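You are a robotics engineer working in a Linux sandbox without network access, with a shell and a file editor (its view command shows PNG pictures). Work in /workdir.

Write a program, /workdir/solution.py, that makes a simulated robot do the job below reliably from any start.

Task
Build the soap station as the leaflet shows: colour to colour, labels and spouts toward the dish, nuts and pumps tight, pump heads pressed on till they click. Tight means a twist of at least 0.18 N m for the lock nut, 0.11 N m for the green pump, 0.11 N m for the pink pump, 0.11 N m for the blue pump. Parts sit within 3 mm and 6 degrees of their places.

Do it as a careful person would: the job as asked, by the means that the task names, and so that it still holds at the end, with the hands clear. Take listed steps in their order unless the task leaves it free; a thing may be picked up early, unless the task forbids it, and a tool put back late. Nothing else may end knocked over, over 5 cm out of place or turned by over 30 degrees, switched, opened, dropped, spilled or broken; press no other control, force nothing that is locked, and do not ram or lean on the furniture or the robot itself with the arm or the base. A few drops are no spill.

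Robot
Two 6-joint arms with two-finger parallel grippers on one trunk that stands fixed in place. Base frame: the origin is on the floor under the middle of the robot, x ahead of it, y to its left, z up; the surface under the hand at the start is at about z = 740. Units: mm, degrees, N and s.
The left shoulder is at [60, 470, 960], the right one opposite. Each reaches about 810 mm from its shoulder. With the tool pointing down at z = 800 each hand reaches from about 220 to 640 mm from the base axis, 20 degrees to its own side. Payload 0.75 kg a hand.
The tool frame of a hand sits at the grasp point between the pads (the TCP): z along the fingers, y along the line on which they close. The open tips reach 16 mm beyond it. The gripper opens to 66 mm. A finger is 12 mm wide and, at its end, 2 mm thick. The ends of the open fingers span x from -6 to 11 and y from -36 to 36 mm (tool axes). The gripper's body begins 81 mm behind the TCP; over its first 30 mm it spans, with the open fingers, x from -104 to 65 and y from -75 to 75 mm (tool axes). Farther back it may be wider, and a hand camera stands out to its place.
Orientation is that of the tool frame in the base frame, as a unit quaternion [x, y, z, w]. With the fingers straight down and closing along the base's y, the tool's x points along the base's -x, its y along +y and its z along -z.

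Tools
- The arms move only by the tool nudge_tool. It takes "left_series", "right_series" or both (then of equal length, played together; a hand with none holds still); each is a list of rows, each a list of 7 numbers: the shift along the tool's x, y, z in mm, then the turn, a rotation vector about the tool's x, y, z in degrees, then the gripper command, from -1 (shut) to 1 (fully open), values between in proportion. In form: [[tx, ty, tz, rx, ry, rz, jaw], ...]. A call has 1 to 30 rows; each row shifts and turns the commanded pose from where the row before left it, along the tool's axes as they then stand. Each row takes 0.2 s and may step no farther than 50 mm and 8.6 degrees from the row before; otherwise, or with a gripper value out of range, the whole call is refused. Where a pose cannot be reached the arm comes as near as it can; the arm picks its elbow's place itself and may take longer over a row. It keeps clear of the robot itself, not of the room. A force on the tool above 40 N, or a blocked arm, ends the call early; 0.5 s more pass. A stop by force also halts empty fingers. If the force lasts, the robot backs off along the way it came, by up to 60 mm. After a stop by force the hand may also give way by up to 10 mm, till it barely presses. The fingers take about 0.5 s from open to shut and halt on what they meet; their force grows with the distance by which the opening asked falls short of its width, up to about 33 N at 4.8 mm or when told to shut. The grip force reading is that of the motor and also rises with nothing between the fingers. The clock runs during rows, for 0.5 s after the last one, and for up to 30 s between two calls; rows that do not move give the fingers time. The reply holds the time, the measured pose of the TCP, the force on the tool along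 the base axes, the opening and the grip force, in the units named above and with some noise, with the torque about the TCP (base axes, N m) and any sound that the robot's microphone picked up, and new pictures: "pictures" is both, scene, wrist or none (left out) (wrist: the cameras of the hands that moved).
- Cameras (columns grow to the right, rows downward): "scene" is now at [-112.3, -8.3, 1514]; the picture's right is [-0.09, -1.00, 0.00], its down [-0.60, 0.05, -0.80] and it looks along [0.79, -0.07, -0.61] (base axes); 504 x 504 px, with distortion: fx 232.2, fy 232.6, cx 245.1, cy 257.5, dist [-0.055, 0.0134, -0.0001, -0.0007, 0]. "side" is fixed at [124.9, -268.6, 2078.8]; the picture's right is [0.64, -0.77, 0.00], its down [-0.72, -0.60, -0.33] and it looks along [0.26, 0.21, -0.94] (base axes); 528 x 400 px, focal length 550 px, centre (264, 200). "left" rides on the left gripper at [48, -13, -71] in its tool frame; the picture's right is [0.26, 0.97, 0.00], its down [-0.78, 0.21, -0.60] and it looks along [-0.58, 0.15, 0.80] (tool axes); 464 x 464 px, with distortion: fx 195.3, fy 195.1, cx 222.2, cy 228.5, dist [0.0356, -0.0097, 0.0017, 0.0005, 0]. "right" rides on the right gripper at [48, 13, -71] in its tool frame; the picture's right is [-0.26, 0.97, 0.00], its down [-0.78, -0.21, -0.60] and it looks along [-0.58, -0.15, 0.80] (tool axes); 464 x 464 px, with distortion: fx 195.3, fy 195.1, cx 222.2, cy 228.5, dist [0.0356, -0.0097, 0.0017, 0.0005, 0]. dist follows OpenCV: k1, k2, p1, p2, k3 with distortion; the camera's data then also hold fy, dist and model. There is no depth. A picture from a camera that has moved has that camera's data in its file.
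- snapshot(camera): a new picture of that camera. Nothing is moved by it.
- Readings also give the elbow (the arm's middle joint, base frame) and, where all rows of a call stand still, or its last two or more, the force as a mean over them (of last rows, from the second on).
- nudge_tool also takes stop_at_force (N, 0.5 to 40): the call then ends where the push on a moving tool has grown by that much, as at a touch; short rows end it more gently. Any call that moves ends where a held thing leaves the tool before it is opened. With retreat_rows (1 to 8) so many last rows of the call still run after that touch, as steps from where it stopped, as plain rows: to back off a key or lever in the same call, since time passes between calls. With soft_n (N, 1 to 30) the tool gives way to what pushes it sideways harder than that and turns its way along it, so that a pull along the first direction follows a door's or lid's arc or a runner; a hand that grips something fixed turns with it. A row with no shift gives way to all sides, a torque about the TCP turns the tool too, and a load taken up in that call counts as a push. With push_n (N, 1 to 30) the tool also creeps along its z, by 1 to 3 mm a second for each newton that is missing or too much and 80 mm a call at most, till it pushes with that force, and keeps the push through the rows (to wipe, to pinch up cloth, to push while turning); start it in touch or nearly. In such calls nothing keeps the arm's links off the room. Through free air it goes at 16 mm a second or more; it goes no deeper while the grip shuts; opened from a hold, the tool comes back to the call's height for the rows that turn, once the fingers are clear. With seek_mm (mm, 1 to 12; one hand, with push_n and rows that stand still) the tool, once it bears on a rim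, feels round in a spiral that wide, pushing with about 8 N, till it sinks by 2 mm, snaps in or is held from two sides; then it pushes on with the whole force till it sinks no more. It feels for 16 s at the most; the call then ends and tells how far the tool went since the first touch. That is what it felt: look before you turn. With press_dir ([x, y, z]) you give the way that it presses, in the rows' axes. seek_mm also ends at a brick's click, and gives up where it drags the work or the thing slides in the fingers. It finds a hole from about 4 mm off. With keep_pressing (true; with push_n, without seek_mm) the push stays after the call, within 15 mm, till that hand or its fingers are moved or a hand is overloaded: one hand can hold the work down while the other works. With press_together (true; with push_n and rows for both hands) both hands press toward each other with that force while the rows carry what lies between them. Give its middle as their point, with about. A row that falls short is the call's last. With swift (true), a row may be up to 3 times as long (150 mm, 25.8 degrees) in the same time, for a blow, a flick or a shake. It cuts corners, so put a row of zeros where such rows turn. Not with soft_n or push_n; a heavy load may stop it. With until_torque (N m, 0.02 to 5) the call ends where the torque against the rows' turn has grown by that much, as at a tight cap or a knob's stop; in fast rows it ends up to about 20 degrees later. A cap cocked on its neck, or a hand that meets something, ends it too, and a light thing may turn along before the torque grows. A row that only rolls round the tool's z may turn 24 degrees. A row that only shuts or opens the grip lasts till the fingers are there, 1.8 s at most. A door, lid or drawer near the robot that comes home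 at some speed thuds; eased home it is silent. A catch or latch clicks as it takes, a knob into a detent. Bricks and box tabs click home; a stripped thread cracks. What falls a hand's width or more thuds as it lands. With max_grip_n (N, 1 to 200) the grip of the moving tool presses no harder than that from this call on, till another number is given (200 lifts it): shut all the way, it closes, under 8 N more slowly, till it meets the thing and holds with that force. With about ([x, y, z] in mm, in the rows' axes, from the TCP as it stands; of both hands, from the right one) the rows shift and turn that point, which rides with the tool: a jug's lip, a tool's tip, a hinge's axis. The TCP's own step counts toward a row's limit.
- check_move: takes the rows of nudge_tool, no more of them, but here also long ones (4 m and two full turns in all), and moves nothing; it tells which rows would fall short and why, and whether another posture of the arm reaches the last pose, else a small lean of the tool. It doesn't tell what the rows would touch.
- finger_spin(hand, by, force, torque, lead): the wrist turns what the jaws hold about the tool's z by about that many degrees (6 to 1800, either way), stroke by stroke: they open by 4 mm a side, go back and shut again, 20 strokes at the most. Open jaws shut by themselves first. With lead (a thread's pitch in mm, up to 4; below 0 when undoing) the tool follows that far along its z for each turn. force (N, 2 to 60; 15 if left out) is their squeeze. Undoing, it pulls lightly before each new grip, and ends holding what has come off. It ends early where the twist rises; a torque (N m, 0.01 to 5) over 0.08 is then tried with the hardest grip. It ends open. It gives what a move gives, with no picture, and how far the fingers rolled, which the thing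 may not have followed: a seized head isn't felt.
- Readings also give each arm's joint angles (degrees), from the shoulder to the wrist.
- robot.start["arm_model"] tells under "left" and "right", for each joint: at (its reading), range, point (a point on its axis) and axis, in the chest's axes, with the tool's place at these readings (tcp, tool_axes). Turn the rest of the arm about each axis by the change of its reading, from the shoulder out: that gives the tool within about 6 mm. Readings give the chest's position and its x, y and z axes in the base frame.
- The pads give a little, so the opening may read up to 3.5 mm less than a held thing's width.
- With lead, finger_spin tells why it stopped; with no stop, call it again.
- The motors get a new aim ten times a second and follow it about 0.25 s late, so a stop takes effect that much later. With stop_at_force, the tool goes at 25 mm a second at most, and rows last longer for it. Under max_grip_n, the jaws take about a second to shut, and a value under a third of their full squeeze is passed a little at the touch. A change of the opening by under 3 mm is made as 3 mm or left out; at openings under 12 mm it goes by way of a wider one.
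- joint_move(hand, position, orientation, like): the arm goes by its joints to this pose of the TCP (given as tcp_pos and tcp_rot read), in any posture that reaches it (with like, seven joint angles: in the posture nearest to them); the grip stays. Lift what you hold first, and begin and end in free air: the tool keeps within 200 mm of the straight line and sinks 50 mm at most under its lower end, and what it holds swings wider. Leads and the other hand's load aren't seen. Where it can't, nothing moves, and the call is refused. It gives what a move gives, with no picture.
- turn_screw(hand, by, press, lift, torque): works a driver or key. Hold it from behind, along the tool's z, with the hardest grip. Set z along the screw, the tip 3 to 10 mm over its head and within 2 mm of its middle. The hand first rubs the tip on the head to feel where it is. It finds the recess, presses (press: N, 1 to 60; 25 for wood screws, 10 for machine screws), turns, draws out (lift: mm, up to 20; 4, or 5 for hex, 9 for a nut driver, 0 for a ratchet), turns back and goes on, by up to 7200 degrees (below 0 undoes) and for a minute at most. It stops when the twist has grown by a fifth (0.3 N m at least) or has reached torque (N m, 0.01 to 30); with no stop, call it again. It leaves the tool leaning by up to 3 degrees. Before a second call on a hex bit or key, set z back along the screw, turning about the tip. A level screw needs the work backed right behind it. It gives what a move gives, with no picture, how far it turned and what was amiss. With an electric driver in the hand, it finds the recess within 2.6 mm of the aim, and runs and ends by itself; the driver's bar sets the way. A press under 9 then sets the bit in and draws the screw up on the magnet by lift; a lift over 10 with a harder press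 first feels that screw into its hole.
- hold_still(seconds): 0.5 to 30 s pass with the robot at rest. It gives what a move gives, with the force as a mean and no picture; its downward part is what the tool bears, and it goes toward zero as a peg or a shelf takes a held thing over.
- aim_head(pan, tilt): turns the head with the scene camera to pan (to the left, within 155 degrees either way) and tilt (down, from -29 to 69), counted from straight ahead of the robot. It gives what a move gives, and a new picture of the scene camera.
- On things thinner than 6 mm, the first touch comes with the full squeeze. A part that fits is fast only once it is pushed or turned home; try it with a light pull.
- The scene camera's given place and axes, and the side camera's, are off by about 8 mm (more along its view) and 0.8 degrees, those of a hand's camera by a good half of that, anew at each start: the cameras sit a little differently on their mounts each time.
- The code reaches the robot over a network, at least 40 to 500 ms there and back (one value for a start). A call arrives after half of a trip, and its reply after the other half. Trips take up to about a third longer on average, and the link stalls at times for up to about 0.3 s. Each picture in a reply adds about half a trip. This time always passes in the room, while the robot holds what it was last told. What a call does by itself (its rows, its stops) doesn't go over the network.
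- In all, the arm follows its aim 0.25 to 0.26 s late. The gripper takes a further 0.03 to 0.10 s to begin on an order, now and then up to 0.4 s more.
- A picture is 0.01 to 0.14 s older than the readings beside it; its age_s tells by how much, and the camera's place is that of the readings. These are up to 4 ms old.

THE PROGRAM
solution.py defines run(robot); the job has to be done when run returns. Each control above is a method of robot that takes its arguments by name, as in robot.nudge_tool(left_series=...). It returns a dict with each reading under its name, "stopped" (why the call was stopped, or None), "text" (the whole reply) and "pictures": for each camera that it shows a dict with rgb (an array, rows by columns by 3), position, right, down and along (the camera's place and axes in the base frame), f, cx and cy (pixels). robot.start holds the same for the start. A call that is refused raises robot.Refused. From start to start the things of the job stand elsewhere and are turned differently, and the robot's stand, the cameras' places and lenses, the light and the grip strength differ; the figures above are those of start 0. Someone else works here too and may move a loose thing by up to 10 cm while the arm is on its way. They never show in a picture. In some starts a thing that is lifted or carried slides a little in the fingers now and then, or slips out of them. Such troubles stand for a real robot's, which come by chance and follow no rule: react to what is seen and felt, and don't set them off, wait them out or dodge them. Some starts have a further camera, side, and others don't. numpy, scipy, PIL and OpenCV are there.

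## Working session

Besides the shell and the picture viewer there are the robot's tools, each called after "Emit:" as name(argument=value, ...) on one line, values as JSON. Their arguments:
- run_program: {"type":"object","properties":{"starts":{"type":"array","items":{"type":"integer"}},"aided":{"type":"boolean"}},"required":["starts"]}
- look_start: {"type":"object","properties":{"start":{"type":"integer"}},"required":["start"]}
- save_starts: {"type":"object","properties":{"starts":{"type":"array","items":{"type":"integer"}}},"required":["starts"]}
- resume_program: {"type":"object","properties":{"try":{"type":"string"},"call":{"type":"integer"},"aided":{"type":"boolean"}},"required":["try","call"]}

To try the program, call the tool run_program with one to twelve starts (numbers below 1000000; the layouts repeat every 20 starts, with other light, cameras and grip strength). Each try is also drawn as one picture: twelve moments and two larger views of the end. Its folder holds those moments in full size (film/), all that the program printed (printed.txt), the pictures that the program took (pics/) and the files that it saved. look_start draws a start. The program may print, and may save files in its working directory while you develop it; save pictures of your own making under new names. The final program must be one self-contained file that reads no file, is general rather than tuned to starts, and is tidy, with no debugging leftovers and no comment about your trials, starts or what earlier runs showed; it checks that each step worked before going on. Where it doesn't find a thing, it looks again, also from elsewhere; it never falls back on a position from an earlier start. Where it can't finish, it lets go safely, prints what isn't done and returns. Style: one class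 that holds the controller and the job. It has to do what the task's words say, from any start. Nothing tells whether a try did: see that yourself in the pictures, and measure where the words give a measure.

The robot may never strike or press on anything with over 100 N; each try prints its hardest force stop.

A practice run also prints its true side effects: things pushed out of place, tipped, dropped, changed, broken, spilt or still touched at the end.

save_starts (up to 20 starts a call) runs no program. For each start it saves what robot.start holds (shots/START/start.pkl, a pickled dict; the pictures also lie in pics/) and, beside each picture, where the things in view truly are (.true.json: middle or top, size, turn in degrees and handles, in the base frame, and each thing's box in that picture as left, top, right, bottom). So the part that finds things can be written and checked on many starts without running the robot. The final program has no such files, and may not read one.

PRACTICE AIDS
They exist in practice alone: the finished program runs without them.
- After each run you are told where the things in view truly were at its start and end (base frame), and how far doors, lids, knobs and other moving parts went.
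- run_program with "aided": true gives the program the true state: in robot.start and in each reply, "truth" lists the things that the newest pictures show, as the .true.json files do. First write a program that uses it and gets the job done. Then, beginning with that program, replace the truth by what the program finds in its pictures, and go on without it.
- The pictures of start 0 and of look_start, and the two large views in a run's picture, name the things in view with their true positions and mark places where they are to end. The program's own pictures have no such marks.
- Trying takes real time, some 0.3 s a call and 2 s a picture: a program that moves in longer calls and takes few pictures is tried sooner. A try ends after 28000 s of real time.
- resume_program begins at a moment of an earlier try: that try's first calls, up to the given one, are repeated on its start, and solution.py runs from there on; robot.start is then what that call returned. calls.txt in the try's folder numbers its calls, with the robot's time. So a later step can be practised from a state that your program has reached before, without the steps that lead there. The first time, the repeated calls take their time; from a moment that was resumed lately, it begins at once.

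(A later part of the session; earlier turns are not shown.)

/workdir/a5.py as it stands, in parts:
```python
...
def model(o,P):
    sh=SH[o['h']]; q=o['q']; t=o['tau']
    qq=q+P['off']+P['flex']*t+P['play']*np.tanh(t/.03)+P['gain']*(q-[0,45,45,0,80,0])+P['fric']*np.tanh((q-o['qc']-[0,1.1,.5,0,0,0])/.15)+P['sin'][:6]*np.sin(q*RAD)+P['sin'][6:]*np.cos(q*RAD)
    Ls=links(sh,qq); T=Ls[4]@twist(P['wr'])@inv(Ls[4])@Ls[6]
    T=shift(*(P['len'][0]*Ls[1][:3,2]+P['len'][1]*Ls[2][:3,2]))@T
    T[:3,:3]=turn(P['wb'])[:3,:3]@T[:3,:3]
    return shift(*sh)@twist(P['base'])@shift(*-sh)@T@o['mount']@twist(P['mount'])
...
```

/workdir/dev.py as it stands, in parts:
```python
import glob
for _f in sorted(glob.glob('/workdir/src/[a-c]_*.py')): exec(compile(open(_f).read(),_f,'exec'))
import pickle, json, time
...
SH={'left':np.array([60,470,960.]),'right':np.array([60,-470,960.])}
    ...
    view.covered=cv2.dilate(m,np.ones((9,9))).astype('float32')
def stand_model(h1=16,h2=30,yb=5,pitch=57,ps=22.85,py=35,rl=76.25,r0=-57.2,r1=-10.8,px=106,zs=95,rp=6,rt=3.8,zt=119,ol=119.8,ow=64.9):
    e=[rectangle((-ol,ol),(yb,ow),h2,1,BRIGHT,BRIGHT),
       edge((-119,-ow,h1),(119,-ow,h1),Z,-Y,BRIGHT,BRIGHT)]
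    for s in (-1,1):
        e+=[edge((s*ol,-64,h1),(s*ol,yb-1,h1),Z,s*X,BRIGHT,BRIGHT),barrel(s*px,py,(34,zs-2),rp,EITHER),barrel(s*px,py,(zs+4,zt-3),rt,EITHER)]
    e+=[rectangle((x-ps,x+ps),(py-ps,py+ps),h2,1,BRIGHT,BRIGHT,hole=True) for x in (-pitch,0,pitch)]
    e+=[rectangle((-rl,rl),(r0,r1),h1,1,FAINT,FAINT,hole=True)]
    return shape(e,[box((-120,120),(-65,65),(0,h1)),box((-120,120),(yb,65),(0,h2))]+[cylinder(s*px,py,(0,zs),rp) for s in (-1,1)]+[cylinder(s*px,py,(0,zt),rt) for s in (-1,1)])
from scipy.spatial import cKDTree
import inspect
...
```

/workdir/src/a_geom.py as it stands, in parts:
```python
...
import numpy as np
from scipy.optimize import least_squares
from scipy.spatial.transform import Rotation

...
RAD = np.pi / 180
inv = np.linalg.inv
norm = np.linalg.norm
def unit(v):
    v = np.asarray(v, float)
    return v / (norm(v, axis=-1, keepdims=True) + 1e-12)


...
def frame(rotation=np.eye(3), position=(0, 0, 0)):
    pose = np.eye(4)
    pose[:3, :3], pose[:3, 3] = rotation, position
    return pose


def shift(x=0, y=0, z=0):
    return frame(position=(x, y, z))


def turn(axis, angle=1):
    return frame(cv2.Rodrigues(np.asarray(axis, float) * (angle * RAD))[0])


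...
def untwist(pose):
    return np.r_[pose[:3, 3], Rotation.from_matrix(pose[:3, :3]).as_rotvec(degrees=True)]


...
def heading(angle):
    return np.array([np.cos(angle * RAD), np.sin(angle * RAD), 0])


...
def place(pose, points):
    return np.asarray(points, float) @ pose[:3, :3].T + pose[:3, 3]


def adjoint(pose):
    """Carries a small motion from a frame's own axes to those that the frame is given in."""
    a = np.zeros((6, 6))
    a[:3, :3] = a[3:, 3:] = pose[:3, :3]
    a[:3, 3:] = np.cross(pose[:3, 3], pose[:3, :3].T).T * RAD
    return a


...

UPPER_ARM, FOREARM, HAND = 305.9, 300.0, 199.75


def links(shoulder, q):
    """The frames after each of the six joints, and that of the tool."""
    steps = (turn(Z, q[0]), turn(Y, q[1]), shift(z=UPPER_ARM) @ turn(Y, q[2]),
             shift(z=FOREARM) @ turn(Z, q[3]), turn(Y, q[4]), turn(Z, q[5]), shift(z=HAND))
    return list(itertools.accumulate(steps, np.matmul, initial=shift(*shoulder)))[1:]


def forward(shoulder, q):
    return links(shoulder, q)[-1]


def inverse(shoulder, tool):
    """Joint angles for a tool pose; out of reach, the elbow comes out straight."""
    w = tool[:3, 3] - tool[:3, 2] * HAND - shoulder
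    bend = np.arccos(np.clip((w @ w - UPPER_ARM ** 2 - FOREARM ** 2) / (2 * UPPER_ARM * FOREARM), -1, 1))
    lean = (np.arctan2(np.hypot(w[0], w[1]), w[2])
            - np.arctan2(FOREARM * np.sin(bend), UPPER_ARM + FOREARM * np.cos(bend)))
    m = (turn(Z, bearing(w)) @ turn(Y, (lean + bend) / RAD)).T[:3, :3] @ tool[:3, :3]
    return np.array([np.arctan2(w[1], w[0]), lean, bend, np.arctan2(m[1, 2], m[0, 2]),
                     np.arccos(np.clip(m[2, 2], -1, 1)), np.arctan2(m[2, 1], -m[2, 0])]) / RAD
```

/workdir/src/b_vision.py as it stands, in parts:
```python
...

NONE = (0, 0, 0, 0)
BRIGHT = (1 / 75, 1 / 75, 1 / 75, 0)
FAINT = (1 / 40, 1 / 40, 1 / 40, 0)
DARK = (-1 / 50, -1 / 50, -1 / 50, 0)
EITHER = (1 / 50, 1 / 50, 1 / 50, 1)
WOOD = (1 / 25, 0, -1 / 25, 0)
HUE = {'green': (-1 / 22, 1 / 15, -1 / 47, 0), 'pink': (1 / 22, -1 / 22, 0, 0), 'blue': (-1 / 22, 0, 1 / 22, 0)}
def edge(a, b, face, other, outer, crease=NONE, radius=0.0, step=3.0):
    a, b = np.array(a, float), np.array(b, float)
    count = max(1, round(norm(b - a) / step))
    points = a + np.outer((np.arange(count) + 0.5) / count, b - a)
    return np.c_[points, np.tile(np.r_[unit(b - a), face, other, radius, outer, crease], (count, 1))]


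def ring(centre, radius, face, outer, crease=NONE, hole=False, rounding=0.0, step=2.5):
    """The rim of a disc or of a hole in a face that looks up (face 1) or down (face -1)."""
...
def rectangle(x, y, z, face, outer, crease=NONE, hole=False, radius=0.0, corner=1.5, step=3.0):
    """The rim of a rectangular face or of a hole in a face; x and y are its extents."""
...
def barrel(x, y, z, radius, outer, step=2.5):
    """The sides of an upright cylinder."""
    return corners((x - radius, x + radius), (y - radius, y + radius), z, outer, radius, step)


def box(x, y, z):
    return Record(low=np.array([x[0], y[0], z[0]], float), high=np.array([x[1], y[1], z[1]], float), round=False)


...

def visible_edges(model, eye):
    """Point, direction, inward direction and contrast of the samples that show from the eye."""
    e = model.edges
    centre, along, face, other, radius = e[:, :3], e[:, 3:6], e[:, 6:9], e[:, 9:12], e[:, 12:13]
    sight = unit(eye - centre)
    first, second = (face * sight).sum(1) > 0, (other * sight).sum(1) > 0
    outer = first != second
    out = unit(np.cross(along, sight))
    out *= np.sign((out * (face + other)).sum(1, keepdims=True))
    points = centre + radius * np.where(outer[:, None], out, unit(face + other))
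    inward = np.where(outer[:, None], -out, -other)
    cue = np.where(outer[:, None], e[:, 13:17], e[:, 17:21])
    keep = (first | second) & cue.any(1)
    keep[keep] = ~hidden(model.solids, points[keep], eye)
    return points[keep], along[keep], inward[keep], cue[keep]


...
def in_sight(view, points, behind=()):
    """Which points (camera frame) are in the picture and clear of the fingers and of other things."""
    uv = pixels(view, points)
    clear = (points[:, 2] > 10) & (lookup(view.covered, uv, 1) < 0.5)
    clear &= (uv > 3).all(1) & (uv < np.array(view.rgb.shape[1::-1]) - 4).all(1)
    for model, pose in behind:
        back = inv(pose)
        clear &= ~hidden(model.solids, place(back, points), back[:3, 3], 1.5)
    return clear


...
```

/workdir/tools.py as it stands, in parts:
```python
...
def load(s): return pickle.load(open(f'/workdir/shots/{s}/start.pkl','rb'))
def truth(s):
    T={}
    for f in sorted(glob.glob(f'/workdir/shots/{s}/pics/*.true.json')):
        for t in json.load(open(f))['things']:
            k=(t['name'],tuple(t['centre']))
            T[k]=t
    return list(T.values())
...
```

```bash
cd /workdir && python - <<'E'
import re
s=open('src/b_vision.py').read()
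a=s.index('def box(x, y, z):'); b=s.index('def visible_edges')
s=s[:a]+'''def solid(points):
    """The convex body round these points: its corners, its bounding planes and samples of its skin."""
    hull = ConvexHull(np.array(points, float))
    planes = np.unique(hull.equations.round(3), axis=0)
    skin = []
    for triangle in hull.points[hull.simplices]:
        count = int(np.ptp(triangle, axis=0).max() / 4) + 1
        a, b = np.nonzero(np.tri(count + 1)[::-1])
        skin.append(np.c_[a, b, count - a - b] @ triangle / count)
    skin = np.vstack(skin)
    return Record(corners=hull.points[hull.vertices], planes=np.resize(planes, (PLANES, 4)),
                  skin=skin[np.unique((skin / 3.5).round(), axis=0, return_index=True)[1]])


def box(x, y, z):
    return solid(list(itertools.product(x, y, z)))


def cylinder(x, y, z, radius):
    return solid([heading(angle) * radius + (x, y, level) for angle in range(0, 360, 30) for level in z])


def shape(edges, solids, **traits):
    corners, skin = (np.vstack([getattr(body, part) for body in solids]) for part in ('corners', 'skin'))
    centre = (corners.min(0) + corners.max(0)) / 2
    return Record(edges=np.vstack(edges), planes=np.array([body.planes for body in solids]), corners=corners,
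                  skin=skin, centre=centre, size=norm(corners - centre, axis=1).max(), **traits)


def distances(planes, points):
    """How far each point lies outside the nearest of these solids, at least; below zero inside."""
    return (planes[..., :3] @ points.T + planes[..., 3:]).max(1).min(0)


def hidden(planes, points, eye, grow=-0.6):
    """Which of the points lie behind one of these solids, seen from the eye."""
    start = planes[..., :3] @ points.T + planes[..., 3:] - grow
    fall = start - (planes[..., :3] @ eye + planes[..., 3] - grow)[..., None] + 1e-9
    enter, leave = np.where(fall > 0, start / fall, 0).max(1), np.where(fall < 0, start / fall, 1).min(1)
    return (np.minimum(leave, 1) > np.maximum(enter, 0)).any(0)


'''+s[b:]
s=s.replace("NONE = (0, 0, 0, 0)","PLANES = 14\nNONE = (0, 0, 0, 0)")
s=s.replace("~hidden(model.solids, points[keep], eye)","~hidden(model.planes, points[keep], eye)")
s=s.replace('''        back = inv(pose)
        clear &= ~hidden(model.solids, place(back, points), back[:3, 3], 1.5)
''','''        centre, back = place(pose, model.centre), inv(pose)
        near = clear & (norm(np.cross(unit(points), centre), axis=1) < model.size + 2)
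        if near.any():
            clear[near] = ~hidden(model.planes, place(back, points[near]), back[:3, 3], 1.0)
''')
open('src/b_vision.py','w').write(s)
s=open('src/a_geom.py').read()
s=s.replace("from scipy.optimize import least_squares\n","from scipy.spatial import ConvexHull\n")
s=s.replace("UPPER_ARM, FOREARM, HAND = 305.9, 300.0, 199.75","UPPER_ARM, FOREARM, HAND = 305.9, 300.0, 199.75\nAXES = (2, 1, 1, 2, 1, 2)")
s=s.replace('''def inverse(shoulder, tool):''','''def jacobian(shoulder, q):
    """The small motions of the tool, in the base frame, that a degree of each joint makes."""
    return np.array([adjoint(link)[:, 3 + axis] for link, axis in zip(links(shoulder, q), AXES)]).T


def inverse(shoulder, tool):''')
open('src/a_geom.py','w').write(s)
E
cat > src/c_things.py <<'E'
# ---------------------------------------------------------------- the gripper and the things of the job

TABLE, TRAY_FLOOR = 740.0, 744.0
TIP = 16.0
COLOURS = ('green', 'pink', 'blue')
POCKETS, POSTS, ROW = dict(zip(COLOURS, (-57.0, 0.0, 57.0))), (-106.0, 106.0), 35.0


def finger_model(side, xn=4.5, xf=-4.5, zt=16.0, xo=18.0, yo=21.0, xb=-21.0, yb=6.3, y0=0.0):
    """One finger of the shut gripper, in the tool frame."""
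    near, far, heel, root = np.array([(xn, y0, zt), (xf, y0, zt), (xo, yo, -39), (xb, yb, -55)]) * (1, side, 1)
    ridge, spine = near + np.outer((0.05, 0.7), heel - near), far + np.outer((0.04, 0.8), root - far)
    edges = [edge(*ridge, unit((1, 0, -1)), unit((0.4, 0, 1)), DARK, step=1.5),
             edge(*spine, X, -X - 0.3 * side * Y, DARK, step=1.5), edge(near - X, far + X, -Z, Z - side * Y, DARK, step=1.5)]
    blade = [(x, side * y, z) for xs, ys, z in (((-4.5, 4.5), (0, 2), 16), ((-17, 18), (4.5, 21), -39)) for x in xs for y in ys]
    return shape(edges, [solid(blade), box((-22, 22), (side * 4.5, side * 26), (-81, -39))])


def stand_model(h1=16, h2=30, yb=5, ps=22.85, rl=76.25, r0=-57.2, r1=-10.8, zs=95, rp=6, rt=3.8, ol=119.8, ow=64.9):
    edges = [rectangle((-ol, ol), (yb, ow), h2, 1, BRIGHT, BRIGHT), edge((-119, -ow, h1), (119, -ow, h1), Z, -Y, BRIGHT, BRIGHT),
             rectangle((-rl, rl), (r0, r1), h1, 1, FAINT, FAINT, hole=True)]
    edges += [rectangle((x - ps, x + ps), (ROW - ps, ROW + ps), h2, 1, BRIGHT, BRIGHT, hole=True) for x in POCKETS.values()]
    solids = [box((-120, 120), (-65, 65), (0, 10)), box((-120, 120), (-65, -57), (0, 16)), box((-120, 120), (-11, 5), (0, 16)),
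              box((-120, 120), (5, 12), (0, 30)), box((-120, 120), (58, 65), (0, 30))]
    for x in POSTS:
        s = np.sign(x)
        edges += [edge((s * ol, -64, h1), (s * ol, yb - 1, h1), Z, s * X, BRIGHT, BRIGHT),
                  barrel(x, ROW, (34, zs - 2), rp, EITHER), barrel(x, ROW, (zs + 4, 116), rt, EITHER)]
        solids += [box((s * 76.3, s * 120), (-65, 5), (0, 16)), box((s * 80, s * 120), (5, 65), (0, 30)),
                   box((s * 23, s * 34), (5, 65), (0, 30)), cylinder(x, ROW, (30, zs), rp), cylinder(x, ROW, (zs, 119), rt)]
    return shape(edges, solids, period=360)


def dish_model(l=75, w=22, h=16, r=1.2, rb=3, t=2.5):
    return shape([rectangle((-l, l), (-w, w), h, 1, BRIGHT, radius=r, corner=6),
                  rectangle((-l + t, l - t), (-w + t, w - t), h, 1, FAINT, FAINT, hole=True, corner=5),
                  rectangle((-l, l), (-w, w), 0, -1, BRIGHT, radius=rb, corner=6)],
                 [box((-75, 75), (-22, 22), (0, 16))], period=180)


def grid_model(l=71, w=18, h=21):
    rails = [edge((-70, s * w, 0), (70, s * w, 0), -Z, s * Y, DARK) for s in (-1, 1)]
    return shape([rectangle((-l, l), (-w, w), h, 1, DARK), corners((-l, l), (-w, w), (1, 20), DARK), *rails],
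                 [box((-71, 71), (-18, 18), (0, 21))], period=180)


def bar_model(l=119, w=19, h=8, rn=13, rs=5):
    holes = [(x, rn) for x in POCKETS.values()] + [(x, rs) for x in POSTS]
    return shape([rectangle((-l, l), (-w, w), h, 1, WOOD, BRIGHT), rectangle((-l, l), (-w, w), 0, -1, WOOD)]
                 + [ring(np.array([x, 0, h]), radius, 1, WOOD, BRIGHT, hole=True) for x, radius in holes],
                 [box((-119, 119), (-19, 19), (0, 8))], period=180)


def nut_model(r=12.3, h=19, c=1.5, cb=0.5):
    return shape([ring(Z * h, r, 1, EITHER, EITHER, rounding=c, step=1.5), ring(Z * 0, r, -1, EITHER, rounding=cb, step=1.5),
                  barrel(0, 0, (2, 16), r, EITHER, step=1.5)], [cylinder(0, 0, (0, 19), 12.3)], period=0)


def bottle_model(colour='pink', w=22, h=80, r=4, rn=11, hn=112, rr=1):
    hue, side = HUE[colour], (-w, w)
    return shape([corners(side, side, (5, 75), hue, r), rectangle(side, side, h, 1, hue, radius=r, corner=5),
                  rectangle(side, side, 0, -1, hue, radius=r, corner=5), barrel(0, 0, (84, 110), rn, hue),
                  ring(Z * hn, rn, 1, hue, rounding=rr)],
                 [box((-20.8, 20.8), (-20.8, 20.8), (1, 79)), cylinder(0, 0, (80, 112), 11)], period=90)


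def pump_model(colour='pink', r=15, h=16, c=1.5, rb=8, hb=25, rs=3.75, hs=38, rt=2):
    hue = HUE[colour]
    white = tuple(-np.array(hue))
    return shape([ring(Z * h, r, 1, hue, rounding=c, step=1.5), ring(Z * 0, r, -1, hue, step=1.5), barrel(0, 0, (1, 13), r, hue, 1.5),
                  barrel(0, 0, (17, 24), rb, EITHER, 1.5), ring(Z * hb, rb, 1, EITHER), barrel(0, 0, (27, 36), rs, EITHER, 1.5),
                  ring(Z * hs, rs, 1, EITHER, rounding=1), barrel(0, 0, (-68, -2), rt, BRIGHT)],
                 [cylinder(0, 0, (0, 16), 15), cylinder(0, 0, (16, 25), 8), cylinder(0, 0, (25, 38), 3.75),
                  cylinder(0, 0, (-70, 0), 2)], period=0)


def head_model(colour='pink', r=11.5, h=18, c=1.5, w=4, z0=9, z1=17, l=54.5, rs=2):
    hue = HUE[colour]
    spout = [edge((s * (w - rs), -l + 2, z), (s * (w - rs), -13, z), face * Z, s * X, hue, radius=rs, step=1.5)
             for s in (-1, 1) for face, z in ((1, z1 - rs), (-1, z0 + rs))]
    spout += [edge((-2, -l + rs, z), (2, -l + rs, z), face * Z, -Y, hue, radius=rs, step=1.5) for face, z in ((1, z1 - rs), (-1, z0 + rs))]
    return shape([ring(Z * h, r, 1, hue, rounding=c, step=1.5), ring(Z * 0, r, -1, hue, step=1.5), barrel(0, 0, (1, 15), r, hue, 1.5), *spout],
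                 [cylinder(0, 0, (0, 18), 11.5), box((-3.6, 3.6), (-54, -10), (10, 16.5))], period=360)


def tray_model(rack=1, l=134, w=114, h=16, r=2, rx=-36, rw=18, rl=92, rh=78, rt=12):
    edges = [rectangle((-l, l), (-w, w), h, 1, EITHER, radius=r, corner=12, step=5)]
    solids = [box((s * 129, s * 134), (-114, 114), (0, 16)) for s in (-1, 1)]
    solids += [box((-134, 134), (s * 109, s * 114), (0, 16)) for s in (-1, 1)]
    if rack:
        edges += [rectangle((rx - rw, rx + rw), (-rl, rl), rh, 1, EITHER, EITHER), rectangle((rx - rw, rx + rw), (-rl, rl), rh - rt, -1, EITHER, corner=10)]
        solids += [box((rx - rw, rx + rw), (-rl, rl), (rh - rt, rh))]
        solids += [box((rx - rw, rx + rw), (s * (rl - 8), s * rl), (4, rh - rt)) for s in (-1, 1)]
    return shape(edges, solids, period=360 if rack else 180)
E
python - <<'E'
s=open('/workdir/dev.py').read()
a=s.index('def stand_model'); b=s.index('from scipy.spatial import cKDTree')
s=s[:a]+'from scipy.optimize import least_squares\n'+s[b:]
s=s.replace("[a-c]_*.py","[a-z]_*.py")
open('/workdir/dev.py','w').write(s)
E
python -c "
from dev import *
for f in (stand_model,dish_model,grid_model,bar_model,nut_model,bottle_model,pump_model,head_model,tray_model,lambda:finger_model(1)):
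    t=time.time(); m=f(); print(len(m.edges),m.planes.shape,len(m.skin),round(time.time()-t,2))
"; grep -h '"name"' -r shots/*/pics/*.true.json | head -c 600; python -c "
from tools import *
print({t['name'] for s in range(20) for t in truth(s)})"
```

```text
865 (15, 14, 4) 14700 0.06
338 (1, 14, 4) 1414 0.0
232 (1, 14, 4) 1274 0.0
485 (1, 14, 4) 1482 0.01
140 (1, 14, 4) 194 0.01
248 (2, 14, 4) 1490 0.01
338 (4, 14, 4) 459 0.02
242 (2, 14, 4) 292 0.01
442 (7, 14, 4) 5500 0.04
68 (2, 14, 4) 872 0.0
{"time_s": 0.0, "things": [{"name": "soap station stand", "centre": [522.0, 2.0, 800.0], "size": [240.0, 130.0, 119.0], "yaw": 177.0, "tilt": 0, "foot_top_z": [740.0, 859.0], "box": [-22, 53, 67, 180]}, {"name": "drip dish", "centre": [488.0, -204.0, 752.0], "size": [150.0, 44.0, 16.0], "yaw": -4.0, "tilt": 0, "foot_top_z": [744.0, 760.0]}, {"name": "drip grid", "centre": [484.0, -279.0, 754.0], "size": [142.0, 36.0, 21.0], "yaw": -4.0, "tilt": 0, "foot_top_z": [744.0, 765.0]}, {"name": "lock bar", "centre": [529.0, -354.0, 760.0], "size": [238.0, 38.0, 8.0], "yaw": -4.0, "tilt": 0, "foot_top_{'soap station stand', 'blue pump', 'green pump bottle', 'blue pump bottle', 'lock bar', 'drip grid', 'drip dish', 'lock nut', 'pump bottle tray', 'soap stand tray', 'pink pump head', 'pink pump', 'green pump', 'pink pump bottle', 'blue pump head', 'green pump head'}
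```

```bash
cd /workdir && cat > t2.py <<'E'
import pickle
def sag(q): return np.array([0,.5+1.2*np.sin(q[1]*RAD),.55,0,0,0])
def band(q): return np.array([.3,.45+.5*np.sin(q[1]*RAD),.45,.15,.15,.3])
def run(robot):
    rng=np.random.default_rng(int(robot.start['left_tcp_pos'][0])); log=[]
    H={'left':1,'right':-1}
    sh={h:np.array([60,470*s,0])+robot.start['chest position'] for h,s in H.items()}
    def rd(r,h): return inverse(sh[h],frame(Rotation.from_quat(r[h+'_tcp_rot']).as_matrix(),r[h+'_tcp_pos']))
    aim={};q={};lead={}
    def go(goal,n,tag,tail=1):
        rows={}; 
        for h in H:
            R=[]; prev=q[h]
            for k in range(1,n+1):
                t=k/n; t=t*t*(3-2*t); w=q[h]+(goal[h]-q[h])*t
                mv=np.abs(goal[h]-q[h])>1e-6
                lead[h]=np.where(mv,np.sign(goal[h]-q[h]),lead[h])
                a=np.where(mv,w-sag(w)+lead[h]*band(w),aim[h])
                R.append([*untwist(inv(forward(sh[h],aim[h]))@forward(sh[h],a)),1]); aim[h]=a
            rows[h+'_series']=[list(map(float,r)) for r in R]+[[0,0,0,0,0,0,1]]*tail
        r=robot.nudge_tool(**rows)
        for h in H:
            m=rd(r,h); log.append(dict(h=h,tag=tag,q0=q[h],goal=goal[h],aim=aim[h],lead=lead[h],q=m,f=r[h+'_force'],t=r['time_s'])); q[h]=m
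    for rr,b in ((550,25),(450,15),(570,35)):
        for h,s in H.items():
            T=shift(*(sh[h]*[1,1,0]+heading(-s*b)*rr+Z*940))@turn(Z,-s*b)@turn(Y,180)
            r=robot.joint_move(hand=h,position=T[:3,3].tolist(),orientation=Rotation.from_matrix(T[:3,:3]).as_quat().tolist())
            aim[h]=inverse(sh[h],T); q[h]=rd(r,h); lead[h]=np.zeros(6)
        home=dict(q)
        for i in range(8):
            goal={h:inverse(sh[h],shift(*rng.uniform(-10,10,3))@forward(sh[h],home[h])@turn(rng.uniform(-3,3,3))) for h in H}
            go(goal,4,'big')
            go(dict(q),1,'still')
            for j in range(2): go({h:q[h]+rng.uniform(-.4,.4,6) for h in H},2,'small')
            go({h:inverse(sh[h],shift(z=-15)@forward(sh[h],q[h])) for h in H},5,'down')
    pickle.dump(log,open('log.pkl','wb'))
E
cat src/a_geom.py t2.py > solution.py
```

```text
(no output)
```

Emit:
run_program(starts=[12,24])

```text
start 12: the program ran to its end; ended at 212 s after 126 calls; force stops 0; side effects: none; picture: runs/007_start12/film.png
truly, at the start (base frame, mm): soap station stand middle [470.0, 78.0, 800.0], turned -92.0 degrees; drip dish middle [426.0, -100.0, 752.0], turned 0.0 degrees; drip grid middle [426.0, -175.0, 754.0], turned 0.0 degrees; lock bar middle [476.0, -247.0, 760.0], turned 0.0 degrees; green pump bottle middle [512.0, 301.0, 800.0], turned -90.0 degrees; pink pump bottle middle [512.0, 449.0, 800.0], turned -90.0 degrees; blue pump bottle middle [512.0, 375.0, 800.0], turned -90.0 degrees; lock nut middle [546.0, -105.0, 753.0], turned -90.0 degrees; lock nut middle [546.0, -173.0, 753.0], turned -90.0 degrees; green pump middle [440.0, 375.0, 802.0], turned -90.0 degrees; green pump head middle [367.0, 300.0, 753.0], turned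 -25.0 degrees; pink pump middle [440.0, 301.0, 802.0], turned -90.0 degrees; pink pump head middle [367.0, 374.0, 753.0], turned -25.0 degrees; blue pump middle [440.0, 449.0, 802.0], turned -90.0 degrees; blue pump head middle [367.0, 448.0, 753.0], turned -25.0 degrees; pump bottle tray middle [476.0, 375.0, 779.0], turned -90.0 degrees
truly, at the end (base frame, mm): soap station stand middle [470.0, 78.0, 800.0], turned -92.0 degrees; drip dish middle [426.0, -100.0, 752.0], turned 0.0 degrees; drip grid middle [426.0, -175.0, 754.0], turned 0.0 degrees; lock bar middle [476.0, -247.0, 760.0], turned 0.0 degrees; green pump bottle middle [512.0, 301.0, 800.0], turned -90.0 degrees; pink pump bottle middle [512.0, 449.0, 800.0], turned -90.0 degrees; blue pump bottle middle [512.0, 375.0, 800.0], turned -90.0 degrees; lock nut middle [546.0, -105.0, 753.0], turned -90.0 degrees; lock nut middle [546.0, -173.0, 753.0], turned -90.0 degrees; green pump middle [440.0, 375.0, 802.0], turned -90.0 degrees; green pump head middle [367.0, 300.0, 753.0], turned -25.0 degrees; pink pump middle [440.0, 301.0, 802.0], turned -90.0 degrees; pink pump head middle [367.0, 374.0, 753.0], turned -25.0 degrees; blue pump middle [440.0, 449.0, 802.0], turned -90.0 degrees; blue pump head middle [367.0, 448.0, 753.0], turned -25.0 degrees; soap stand tray middle [476.0, -175.0, 748.0], turned -90.0 degrees

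start 24: the program ran to its end; ended at 170 s after 126 calls; force stops 0; side effects: none; picture: runs/007_start24/film.png
truly, at the start (base frame, mm): soap station stand middle [436.0, 143.0, 800.0], turned 26.0 degrees; drip dish middle [376.0, -50.0, 752.0], turned 0.0 degrees; drip grid middle [376.0, -125.0, 754.0], turned 0.0 degrees; lock bar middle [426.0, -197.0, 760.0], turned 0.0 degrees; green pump bottle middle [462.0, 351.0, 800.0], turned -90.0 degrees; pink pump bottle middle [462.0, 499.0, 800.0], turned -90.0 degrees; blue pump bottle middle [462.0, 425.0, 800.0], turned -90.0 degrees; lock nut middle [516.0, -58.0, 753.0], turned 120.0 degrees; lock nut middle [496.0, -123.0, 753.0], turned -90.0 degrees; green pump middle [390.0, 425.0, 802.0], turned -90.0 degrees; green pump head middle [317.0, 350.0, 753.0], turned -25.0 degrees; pink pump middle [390.0, 351.0, 802.0], turned -90.0 degrees; pink pump head middle [317.0, 424.0, 753.0], turned -25.0 degrees; blue pump middle [390.0, 499.0, 802.0], turned -90.0 degrees; blue pump head middle [317.0, 498.0, 753.0], turned -25.0 degrees; soap stand tray middle [426.0, -125.0, 748.0], turned -90.0 degrees
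truly, at the end (base frame, mm): soap station stand middle [436.0, 143.0, 800.0], turned 26.0 degrees; drip dish middle [376.0, -50.0, 752.0], turned 0.0 degrees; drip grid middle [376.0, -125.0, 754.0], turned 0.0 degrees; lock bar middle [426.0, -197.0, 760.0], turned 0.0 degrees; green pump bottle middle [462.0, 351.0, 800.0], turned -90.0 degrees; pink pump bottle middle [462.0, 499.0, 800.0], turned -90.0 degrees; blue pump bottle middle [462.0, 425.0, 800.0], turned -90.0 degrees; lock nut middle [516.0, -58.0, 753.0], turned 120.0 degrees; lock nut middle [496.0, -123.0, 753.0], turned -90.0 degrees; green pump middle [390.0, 425.0, 802.0], turned -90.0 degrees; green pump head middle [317.0, 350.0, 753.0], turned -25.0 degrees; pink pump middle [390.0, 351.0, 802.0], turned -90.0 degrees; pink pump head middle [317.0, 424.0, 753.0], turned -25.0 degrees; blue pump middle [390.0, 499.0, 802.0], turned -90.0 degrees; blue pump head middle [317.0, 498.0, 753.0], turned -25.0 degrees; soap station leaflet middle [744.0, 139.0, 873.0], turned -98.0 degrees
```

```bash
cd /workdir && cat > t3.py <<'E'
from dev import *
for run in ('007_start12','007_start24'):
  L=pickle.load(open(f'runs/{run}/log.pkl','rb'))
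  for h in SH:
    print(run,h)
    for tag in ('big','small','down'):
        E=[e for e in L if e['h']==h and e['tag']==tag]
        d=np.array([e['goal']-e['q0'] for e in E]); err=np.array([e['q']-e['goal'] for e in E])
        o=[]
        for j in range(6):
            p,m=err[d[:,j]>.1,j],err[d[:,j]<-.1,j]
            o.append(' '.join('%5.2f±%.2f'%(x.mean(),x.std()) if len(x)>2 else '     -    ' for x in (p,m)))
        print(' ',tag.ljust(5),' | '.join(o))
    E=[e for e in L if e['h']==h and e['tag']=='still']; print('  still',np.array([e['q']-e['q0'] for e in E]).std(0))
    E=[e for e in L if e['h']==h and e['tag']=='down']; x=np.array([forward(SH[h],e['q'])[:3,3]-forward(SH[h],e['goal'])[:3,3] for e in E]); print('  down xyz',x.mean(0),x.std(0))
E=[e for e in L if e['h']=='left' and e['tag'] in('small','big')]
for j in (0,1,2,4):
    print(j,' '.join('%.2f:%.2f'%x for x in sorted((e['goal'][j]-e['q0'][j],e['q'][j]-e['goal'][j]) for e in E)))
E
python t3.py
```

```text
007_start12 left
  big    0.03±0.05 -0.06±0.06 | -0.55±1.01 -0.17±0.20 |  0.09±0.34  0.88±1.90 |  0.07±0.11  0.02±0.12 | -0.37±1.06  0.05±0.14 | -0.01±0.11 -0.01±0.11
  small  0.03±0.09 -0.05±0.09 | -0.08±0.25 -0.25±0.24 |  0.12±0.55  0.13±0.83 |  0.03±0.14 -0.02±0.10 |  0.20±0.37 -0.16±0.40 |  0.03±0.13 -0.04±0.11
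  down       -          -     |  0.02±0.12 -0.51±0.19 |  0.10±0.43      -     |      -          -     |      -     -0.12±0.35 |      -      0.00±0.07
  still [0.02 0.07 0.14 0.03 0.11 0.04]
  down xyz [ 0.3  -0.17  1.34] [0.49 0.6  1.54]
007_start12 right
  big   -0.01±0.06 -0.02±0.09 | -0.05±0.22 -0.14±0.17 | -0.08±0.32  0.04±0.44 |  0.09±0.12 -0.06±0.11 | -0.00±0.26  0.14±0.22 |  0.05±0.14 -0.04±0.14
  small -0.00±0.08 -0.04±0.08 |  0.01±0.15 -0.25±0.15 |  0.12±0.21 -0.27±0.36 | -0.01±0.10  0.02±0.10 |  0.10±0.23 -0.04±0.22 |  0.01±0.14 -0.08±0.11
  down       -          -     | -0.10±0.19 -0.29±0.34 |  0.07±0.45      -     |      -          -     |      -     -0.07±0.36 |  0.04±0.05 -0.02±0.08
  still [0.02 0.06 0.12 0.02 0.09 0.05]
  down xyz [0.12 0.27 0.95] [0.41 0.93 0.84]
007_start24 left
  big    0.09±0.08 -0.03±0.07 | -0.25±0.78 -0.22±0.43 | -0.04±0.33  0.77±2.16 | -0.02±0.12 -0.08±0.11 | -0.33±1.15  0.14±0.20 |  0.01±0.12  0.04±0.15
  small  0.06±0.09 -0.04±0.09 |  0.16±0.52 -0.18±0.28 |  0.22±0.65 -0.26±0.36 |  0.09±0.12 -0.06±0.11 |  0.15±0.24  0.10±0.51 |  0.06±0.16 -0.07±0.14
  down       -          -     | -0.03±0.17 -0.50±0.53 |  0.08±0.68      -     |      -          -     |      -      0.01±0.39 |  0.07±0.09  0.01±0.11
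  still [0.01 0.12 0.44 0.01 0.19 0.03]
  down xyz [0.05 0.11 1.42] [0.68 0.92 2.08]
007_start24 right
  big   -0.01±0.08  0.07±0.06 | -0.91±1.51 -0.16±0.19 | -0.11±0.31  1.10±2.46 | -0.03±0.12 -0.06±0.09 | -0.46±1.33  0.10±0.16 |  0.08±0.13  0.03±0.16
  small -0.03±0.07 -0.01±0.07 | -0.07±0.28 -0.26±0.43 |  0.37±0.52  0.04±0.60 |  0.03±0.12 -0.04±0.13 |  0.09±0.28 -0.05±0.26 |  0.01±0.15 -0.13±0.10
  down       -          -     | -0.08±0.22 -0.29±0.29 |  0.01±0.46      -     |      -          -     |      -     -0.03±0.32 |  0.05±0.13      -    
  still [0.02 0.16 0.27 0.04 0.18 0.04]
  down xyz [0.32 0.15 1.37] [0.81 0.71 1.04]
0 -2.47:-0.11 -2.38:-0.07 -1.98:-0.04 -1.17:-0.09 -1.01:0.05 -0.96:-0.04 -0.75:0.01 -0.73:0.13 -0.59:-0.02 -0.43:-0.05 -0.37:-0.11 -0.32:-0.02 -0.31:-0.12 -0.30:-0.16 -0.29:0.08 -0.29:-0.22 -0.28:-0.08 -0.27:-0.19 -0.26:-0.04 -0.24:0.10 -0.23:-0.11 -0.22:-0.09 -0.20:0.07 -0.20:-0.03 -0.15:-0.02 -0.15:0.10 -0.14:0.02 -0.13:-0.00 -0.12:0.02 -0.12:-0.14 -0.06:-0.11 -0.04:-0.16 -0.02:-0.17 0.02:0.06 0.02:0.03 0.02:0.11 0.03:0.01 0.05:-0.03 0.06:0.13 0.07:-0.00 0.08:0.10 0.09:0.09 0.12:0.09 0.12:0.16 0.13:0.04 0.14:-0.07 0.16:0.02 0.16:-0.09 0.17:0.04 0.20:0.05 0.20:-0.01 0.21:0.05 0.23:0.05 0.23:0.17 0.24:0.01 0.25:0.12 0.30:-0.09 0.30:0.03 0.33:0.15 0.33:0.13 0.34:0.24 0.35:0.24 0.36:0.07 0.36:0.03 0.38:0.00 0.86:-0.05 0.99:0.08 1.37:0.04 1.39:0.25 1.44:0.13 1.99:0.07 2.42:0.10
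1 -7.65:-0.24 -6.16:0.09 -2.64:-0.34 -2.45:0.27 -1.35:-0.04 -1.34:-0.27 -0.90:-0.17 -0.88:-1.52 -0.83:-0.28 -0.81:0.30 -0.54:-0.30 -0.39:-0.44 -0.38:-0.19 -0.36:-0.17 -0.33:-0.22 -0.33:-0.14 -0.31:-0.22 -0.31:-0.24 -0.30:-0.14 -0.29:-0.17 -0.28:-0.22 -0.25:0.06 -0.23:-0.27 -0.19:-0.91 -0.18:-0.13 -0.18:0.46 -0.17:0.05 -0.14:-0.11 -0.06:-0.09 -0.06:-0.36 -0.05:-0.45 -0.05:-0.08 -0.03:-0.02 -0.03:-0.12 0.03:0.05 0.04:-0.13 0.06:-0.65 0.08:0.04 0.10:-0.04 0.13:-0.65 0.14:0.38 0.15:-0.10 0.15:1.63 0.16:0.02 0.17:0.07 0.17:-0.13 0.19:0.79 0.19:0.31 0.20:-0.07 0.20:-0.02 0.22:0.38 0.24:0.05 0.27:-0.41 0.28:-0.19 0.29:-0.05 0.31:-0.22 0.31:-0.11 0.31:-0.06 0.32:1.44 0.32:0.57 0.36:0.09 0.51:-0.17 1.13:0.11 1.22:-0.08 1.32:0.11 1.77:-0.09 2.53:-0.30 2.69:0.99 3.64:-0.10 4.09:0.00 12.41:-0.97 14.60:-2.30
2 -29.84:6.59 -25.65:4.97 -12.62:-0.08 -7.41:-1.43 -6.81:0.42 -6.68:-0.06 -6.18:0.14 -6.16:0.11 -5.87:2.60 -5.54:0.38 -3.75:0.12 -3.03:-1.20 -2.22:-0.45 -2.07:-0.38 -1.50:-0.12 -0.38:-1.20 -0.37:-0.14 -0.36:-1.09 -0.36:-0.40 -0.35:0.01 -0.29:-0.35 -0.26:-0.16 -0.26:0.16 -0.25:-0.13 -0.21:0.14 -0.20:-0.56 -0.20:0.07 -0.19:-0.18 -0.14:-0.05 -0.12:-0.04 -0.11:-0.15 -0.11:-0.28 -0.11:-0.29 -0.09:-0.44 -0.06:-0.14 -0.06:-0.46 -0.03:-0.69 -0.03:-4.21 0.00:0.17 0.01:0.08 0.01:0.09 0.02:-0.08 0.04:0.12 0.06:1.86 0.06:0.79 0.13:0.57 0.14:0.38 0.15:0.66 0.16:1.82 0.19:0.21 0.21:0.45 0.22:-0.22 0.22:-0.04 0.24:-0.14 0.26:-0.19 0.26:0.48 0.27:0.41 0.27:0.38 0.30:0.17 0.35:0.11 0.35:-0.10 0.37:0.83 0.37:0.29 0.39:-1.64 1.29:0.17 1.54:-0.08 1.72:-0.15 2.56:-0.09 3.13:-0.61 7.67:0.36 9.94:-0.46 11.08:0.03
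4 -5.88:0.36 -5.79:-0.02 -5.68:-0.16 -2.17:0.04 -1.46:0.25 -0.87:-0.05 -0.53:0.29 -0.38:-0.70 -0.38:0.09 -0.35:0.41 -0.34:0.53 -0.34:-0.09 -0.33:0.38 -0.31:0.77 -0.31:-0.08 -0.30:0.22 -0.30:-0.90 -0.29:1.69 -0.28:0.26 -0.27:0.21 -0.26:0.22 -0.21:-0.31 -0.18:0.09 -0.15:0.02 -0.14:-0.42 -0.13:0.02 -0.12:-0.01 -0.12:-0.04 -0.11:0.15 -0.10:-0.10 -0.07:0.07 -0.03:-0.02 -0.01:0.06 -0.00:-0.25 0.01:0.29 0.03:0.90 0.04:-0.80 0.08:0.29 0.09:0.39 0.09:0.14 0.11:-0.02 0.12:0.00 0.16:0.61 0.16:0.57 0.18:0.21 0.21:-0.07 0.22:0.00 0.22:0.22 0.23:0.13 0.24:0.17 0.26:0.19 0.29:-0.14 0.30:-0.06 0.32:-0.24 0.33:0.29 0.37:0.14 0.38:0.47 0.54:0.27 1.08:0.95 1.48:0.41 2.01:0.55 2.26:0.04 2.56:0.23 4.37:0.27 5.18:-0.29 5.28:-0.47 6.54:-1.50 7.71:0.18 8.15:-0.04 9.25:0.11 16.68:-3.47 16.74:-2.56
```

```bash
cd /workdir && ls -l --time-style=full-iso runs/007_start12 runs/007_start24 runs/006_*/log.pkl solution.py | cut -c24-; head -8 runs/007_start12/calls.txt | cut -c1-200; cat > t3.py <<'E'
from dev import *
for run in ('007_start12','007_start24'):
  L=pickle.load(open(f'runs/{run}/log.pkl','rb'))
  for h in SH:
    A=[e for e in L if e['h']==h]
    for k in range(3):
      B=A[40*k:40*k+40]; o=[]
      for tag in ('big','small','down','still'):
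        E=[e for e in B if e['tag']==tag][1:]
        x=np.array([place(turn(Z,-e['q'][0]),forward(SH[h],e['q'])[:3,3]-forward(SH[h],e['goal'])[:3,3]) for e in E]); o.append('%s %s %s'%(tag,x.mean(0).round(1),x.std(0).round(1)))
      print(run[-2:],h[0],'bend %.0f'%np.mean([e['q'][2] for e in B]),' '.join(o))
for e in A[40:60]: print(e['tag'].ljust(5),e['goal']-e['q0'],e['q']-e['goal'],e['f'])
E
python t3.py
```

```text
t 41749311 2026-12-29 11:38:15.620078393 +0000 runs/006_start34/log.pkl
t 41750045 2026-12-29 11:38:13.944078322 +0000 runs/006_start41/log.pkl
t 41749388 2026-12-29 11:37:54.196077489 +0000 runs/006_start9/log.pkl
t     5564 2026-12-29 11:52:17.096113885 +0000 solution.py



t    2726 1970-01-01 00:00:00.000000000 +0000 calls.txt
t    4096 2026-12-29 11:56:44.188125150 +0000 film
t 1112642 1970-01-01 00:00:00.000000000 +0000 film.png
t   89016 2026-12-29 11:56:33.524124701 +0000 log.pkl
t    4096 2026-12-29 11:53:09.811363807 +0000 pics
t       0 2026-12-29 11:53:09.777694323 +0000 printed.txt
t    5564 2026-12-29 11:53:09.510291741 +0000 solution.py



t    2710 1970-01-01 00:00:00.000000000 +0000 calls.txt
t    4096 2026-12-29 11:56:07.160123589 +0000 film
t 1076221 1970-01-01 00:00:00.000000000 +0000 film.png
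t   89016 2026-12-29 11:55:57.369666444 +0000 log.pkl
t    4096 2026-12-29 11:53:09.113947318 +0000 pics
t       0 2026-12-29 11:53:09.085267727 +0000 printed.txt
t    5564 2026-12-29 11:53:08.803765476 +0000 solution.py
1 2.1 s joint_move
2 3.9 s joint_move
3 5.8 s nudge_tool
4 7.1 s nudge_tool
5 8.6 s nudge_tool
6 10.1 s nudge_tool
7 12.2 s nudge_tool
8 14.1 s nudge_tool
12 l bend 35 big [-0.4 -0.1  0.5] [0.2 0.8 1.1] small [0.2 0.4 1.2] [0.9 0.8 2. ] down [0.2 0.1 0.9] [0.4 0.3 2.2] still [ 0.1 -0.   0.1] [0.2 0.1 0.2]
12 l bend 75 big [0.  0.2 1. ] [0.7 0.5 0.7] small [-0.1  0.3  0.7] [0.6 0.5 1. ] down [0.6 0.1 0.7] [0.3 0.8 0.6] still [ 0.1 -0.   0.1] [0.3 0.2 0.2]
12 l bend 18 big [-0.3 -0.1  0.5] [0.3 0.5 1.2] small [ 0.  -0.5  0.2] [0.8 0.9 4.4] down [ 0.2 -0.3  2.6] [0.4 0.5 0.3] still [0.  0.  0.1] [0.1 0.1 0.2]
12 r bend 38 big [-0.3 -0.3  0.4] [0.7 0.5 1.2] small [-0.2 -0.2  1.5] [1.1 0.7 2.1] down [-0.   0.2  0.8] [0.3 1.1 0.4] still [ 0.1 -0.  -0. ] [0.2 0.1 0.1]
12 r bend 73 big [0.3 0.1 1.3] [0.6 0.7 1. ] small [0.3 0.1 1. ] [0.6 0.5 0.6] down [0.5 0.7 0.8] [0.3 1.1 0.4] still [ 0.1 -0.   0.2] [0.2 0.2 0.1]
12 r bend 24 big [-0.  -0.3  1.3] [0.8 0.3 1.2] small [-0.3 -0.3  0.3] [0.8 0.7 2. ] down [ 0.1 -0.1  1.3] [0.3 0.5 1.4] still [-0.  -0.   0.1] [0.1 0.2 0.1]
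24 l bend 36 big [ 0.  -0.   1.8] [0.5 0.9 1.1] small [-0.7  0.2  0.3] [1.  1.  2.1] down [0.1 0.  1.7] [0.4 0.5 2.3] still [0.1 0.1 0.2] [0.2 0.1 0.1]
24 l bend 73 big [-0.3  0.5  1.5] [0.6 0.8 0.7] small [-0.1  0.1  1. ] [1.  0.9 1.1] down [-0.1 -0.1  0.4] [0.2 1.2 0.5] still [ 0.  -0.   0.1] [0.1 0.1 0.1]
24 l bend 17 big [-0.1 -0.1 -3.6] [0.8 0.9 6. ] small [-0.2  0.1  0. ] [1.4 0.8 6.6] down [-0.2  0.3  1.7] [1.1 1.1 1.7] still [0.5 0.  2.7] [0.7 0.1 4.8]
24 r bend 37 big [-0.1  0.1  1.4] [0.4 0.4 1.4] small [-0.6 -0.4  0.2] [1.2 0.4 1.6] down [ 0.1 -0.2  1.5] [0.5 0.5 0.8] still [ 0.1 -0.1  0.1] [0.3 0.2 0.1]
24 r bend 74 big [-0.1  0.1  1.1] [0.9 0.6 1.4] small [ 0.4 -0.2  1. ] [0.7 0.5 0.8] down [1.1 0.1 0.9] [0.4 0.7 0.4] still [ 0.1 -0.   0.2] [0.2 0.  0.1]
24 r bend 22 big [0.3 0.2 3.4] [0.8 0.9 1.7] small [-0.1  0.1  1.3] [1.3 0.6 3.3] down [-0.   0.2  1.8] [0.7 0.8 1.4] still [-0.1 -0.  -0.3] [0.2 0.1 0.6]
big   [ 0.36  0.24  0.9  -1.13 -1.87  1.47] [-0.11 -0.1   0.04 -0.07 -0.07  0.08] [3.0, -1.1, 3.1]
still [0. 0. 0. 0. 0. 0.] [ 0.01 -0.02  0.08 -0.   -0.05  0.01] [1.6, -1.0, 3.8]
small [ 0.24  0.02  0.36  0.05 -0.08  0.03] [ 0.    0.04  0.17 -0.01 -0.27  0.22] [2.7, -0.6, 2.6]
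small [-0.05 -0.12 -0.12  0.3  -0.13 -0.15] [-0.16 -0.25  0.03  0.27 -0.42 -0.24] [4.1, 1.3, -3.4]
down  [ 0.    0.98  1.48 -0.01 -2.45  0.04] [-0.03 -0.   -0.22 -0.14  0.13  0.13] [1.9, 0.8, 3.9]
big   [-0.38 -2.15 -1.14  1.81  5.   -3.43] [-0.01 -0.06 -0.35  0.21  0.41 -0.01] [-1.4, 0.4, -5.1]
still [0. 0. 0. 0. 0. 0.] [-0.   -0.06  0.02 -0.01 -0.08  0.  ] [-1.2, 1.5, -4.1]
small [-0.24  0.23  0.13 -0.22 -0.04 -0.15] [ 0.01  0.01 -0.05  0.12 -0.04 -0.17] [-0.9, 0.4, 2.5]
small [-0.28 -0.14 -0.27 -0.39 -0.35  0.29] [ 0.08 -0.05 -0.45 -0.21  0.18  0.14] [3.7, 1.8, -4.1]
down  [-0.    0.88  1.62  0.   -2.5  -0.02] [-0.06  0.12 -0.23 -0.01 -0.   -0.05] [0.8, -0.4, 4.4]
big   [-0.7  -2.1   0.08  1.87  2.36 -2.29] [-0.05 -0.14  0.21  0.06  0.25 -0.15] [7.9, 2.6, -2.0]
still [0. 0. 0. 0. 0. 0.] [-0.01 -0.03  0.02 -0.    0.   -0.01] [8.7, 2.9, -1.2]
small [-0.35 -0.23  0.09 -0.19  0.22 -0.33] [-0.04 -0.13 -0.01 -0.18  0.22 -0.06] [11.3, 3.6, -0.8]
small [-0.33  0.36 -0.01  0.02 -0.09 -0.11] [-0.03 -0.13 -0.14  0.2  -0.1  -0.41] [-8.1, -0.5, 0.7]
down  [ 0.    0.88  1.63  0.03 -2.52 -0.1 ] [-0.01 -0.18 -0.01 -0.14 -0.15  0.15] [2.8, 0.8, 4.9]
big   [ 1.52  2.69 -6.36 -0.07  3.18  6.58] [-0.04  0.03  0.05 -0.14  0.07 -0.06] [-12.2, -3.4, -1.8]
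still [0. 0. 0. 0. 0. 0.] [ 0.01  0.04 -0.08 -0.    0.04  0.01] [-11.4, -4.0, -1.6]
small [-0.23  0.01 -0.16  0.29  0.36  0.22] [ 0.09  0.07  0.   -0.12  0.04 -0.06] [-11.7, -2.1, -1.2]
small [ 0.27  0.25  0.01  0.17 -0.09 -0.23] [-0.21 -0.21  0.12  0.18 -0.13 -0.16] [2.2, 0.2, 4.7]
down  [ 0.    0.85  1.63  0.03 -2.47 -0.11] [ 0.21  0.06 -0.3   0.    0.23  0.11] [2.6, 0.4, 3.6]
```

```bash
cd /workdir && cat > t3.py <<'E'
from dev import *
for j in (0,3,5):
 for run in ('007_start12','007_start24'):
  L=pickle.load(open(f'runs/{run}/log.pkl','rb'))
  for h in SH:
    A=[e for e in L if e['h']==h]
    E=[e for e in A if e['tag']=='down']
    print(j,h,' '.join('%.2f>%.2f'%((e['q0'][j]-e['aim'][j])*e['lead'][j],(e['q'][j]-e['aim'][j])*e['lead'][j]) for e in E[:16]))
    if j==3: print('    lead',' '.join('%10d'%e['lead'][j] for e in E[:16]))
E
python t3.py
```

```text
0 left -0.30>-0.21 -0.31>-0.24 -0.29>-0.22 -0.29>-0.24 -0.12>-0.10 -0.27>-0.24 -0.25>-0.18 -0.28>-0.28 -0.26>-0.16 -0.26>-0.17 -0.28>-0.27 -0.19>-0.16 -0.32>-0.28 -0.08>-0.11 -0.33>-0.25 -0.12>-0.16
0 right -0.26>-0.24 -0.35>-0.21 -0.26>-0.20 -0.37>-0.24 -0.39>-0.28 -0.14>-0.15 -0.32>-0.26 -0.34>-0.25 -0.24>-0.22 -0.23>-0.24 -0.48>-0.20 -0.31>-0.17 -0.26>-0.15 -0.31>-0.20 -0.34>-0.30 -0.43>-0.19
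0 left -0.19>-0.20 -0.25>-0.25 -0.15>-0.14 -0.23>-0.18 -0.24>-0.28 -0.32>-0.27 -0.21>-0.20 -0.14>-0.09 -0.29>-0.21 -0.27>-0.13 -0.18>-0.17 -0.21>-0.17 -0.19>-0.12 -0.40>-0.17 -0.37>-0.34 -0.39>-0.13
0 right -0.24>-0.24 -0.28>-0.23 -0.25>-0.20 -0.29>-0.30 -0.28>-0.23 -0.39>-0.33 -0.38>-0.28 -0.39>-0.28 -0.14>-0.10 -0.38>-0.32 -0.27>-0.26 -0.51>-0.30 -0.17>-0.15 -0.26>-0.26 -0.12>-0.08 -0.36>-0.37
3 left -0.16>-0.10 -0.16>-0.02 -0.15>-0.11 -0.15>-0.10 -0.15>-0.19 -0.16>-0.13 -0.17>0.02 -0.15>-0.15 -0.18>-0.15 -0.16>-0.03 -0.15>0.08 -0.17>0.07 -0.17>-0.05 -0.17>0.07 -0.17>-0.02 -0.19>-0.05
    lead         -1          1         -1          1          1          1          1         -1          1          1         -1         -1          1          1          1         -1
3 right -0.16>0.00 -0.15>0.05 -0.15>-0.12 -0.15>-0.08 -0.15>0.07 -0.15>0.01 -0.15>-0.09 -0.15>-0.04 -0.19>-0.15 -0.20>-0.30 -0.18>-0.04 -0.16>-0.25 -0.16>-0.14 -0.17>0.09 -0.17>-0.16 -0.16>-0.13
    lead         -1         -1         -1          1         -1         -1          1          1         -1         -1          1         -1          1          1          1          1
3 left -0.15>-0.12 -0.15>-0.13 -0.15>-0.02 -0.15>-0.22 -0.16>-0.24 -0.16>-0.09 -0.16>0.02 -0.15>-0.13 -0.18>-0.13 -0.18>-0.06 -0.18>-0.06 -0.18>-0.04 -0.18>0.09 -0.16>0.09 -0.16>0.09 -0.18>-0.05
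    lead          1         -1          1          1         -1         -1          1         -1          1          1          1         -1          1          1         -1          1
3 right -0.16>-0.18 -0.16>0.02 -0.16>0.02 -0.15>0.16 -0.16>-0.01 -0.15>-0.01 -0.16>0.02 -0.15>0.13 -0.16>-0.01 -0.15>-0.16 -0.18>-0.29 -0.18>-0.15 -0.18>-0.18 -0.16>-0.05 -0.16>0.07 -0.18>-0.13
    lead         -1          1         -1         -1          1         -1         -1         -1         -1          1          1          1         -1         -1          1         -1
5 left -0.46>-0.37 -0.39>-0.24 -0.33>-0.23 -0.31>-0.34 -0.36>-0.19 -0.40>-0.33 -0.44>-0.19 -0.31>-0.30 -0.43>-0.30 -0.32>-0.35 -0.30>-0.11 -0.36>-0.03 -0.36>-0.23 -0.39>0.15 -0.36>-0.10 -0.43>-0.02
5 right -0.39>-0.32 -0.31>-0.41 -0.42>-0.35 -0.38>-0.17 -0.32>-0.03 -0.40>-0.16 -0.40>-0.23 -0.33>-0.22 -0.42>-0.21 -0.44>-0.25 -0.42>-0.20 -0.35>-0.34 -0.36>-0.41 -0.36>0.11 -0.40>-0.27 -0.34>-0.29
5 left -0.37>-0.29 -0.33>-0.31 -0.35>-0.29 -0.32>-0.35 -0.39>-0.36 -0.44>-0.27 -0.44>-0.16 -0.36>-0.10 -0.41>-0.36 -0.45>-0.14 -0.40>-0.41 -0.41>-0.08 -0.40>-0.27 -0.32>-0.11 -0.35>-0.15 -0.42>-0.42
5 right -0.39>-0.43 -0.37>-0.12 -0.40>-0.22 -0.32>-0.28 -0.39>-0.11 -0.32>-0.24 -0.44>-0.04 -0.32>-0.05 -0.34>-0.17 -0.32>-0.25 -0.40>-0.45 -0.41>-0.41 -0.40>-0.34 -0.33>-0.16 -0.37>0.14 -0.43>-0.43
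```

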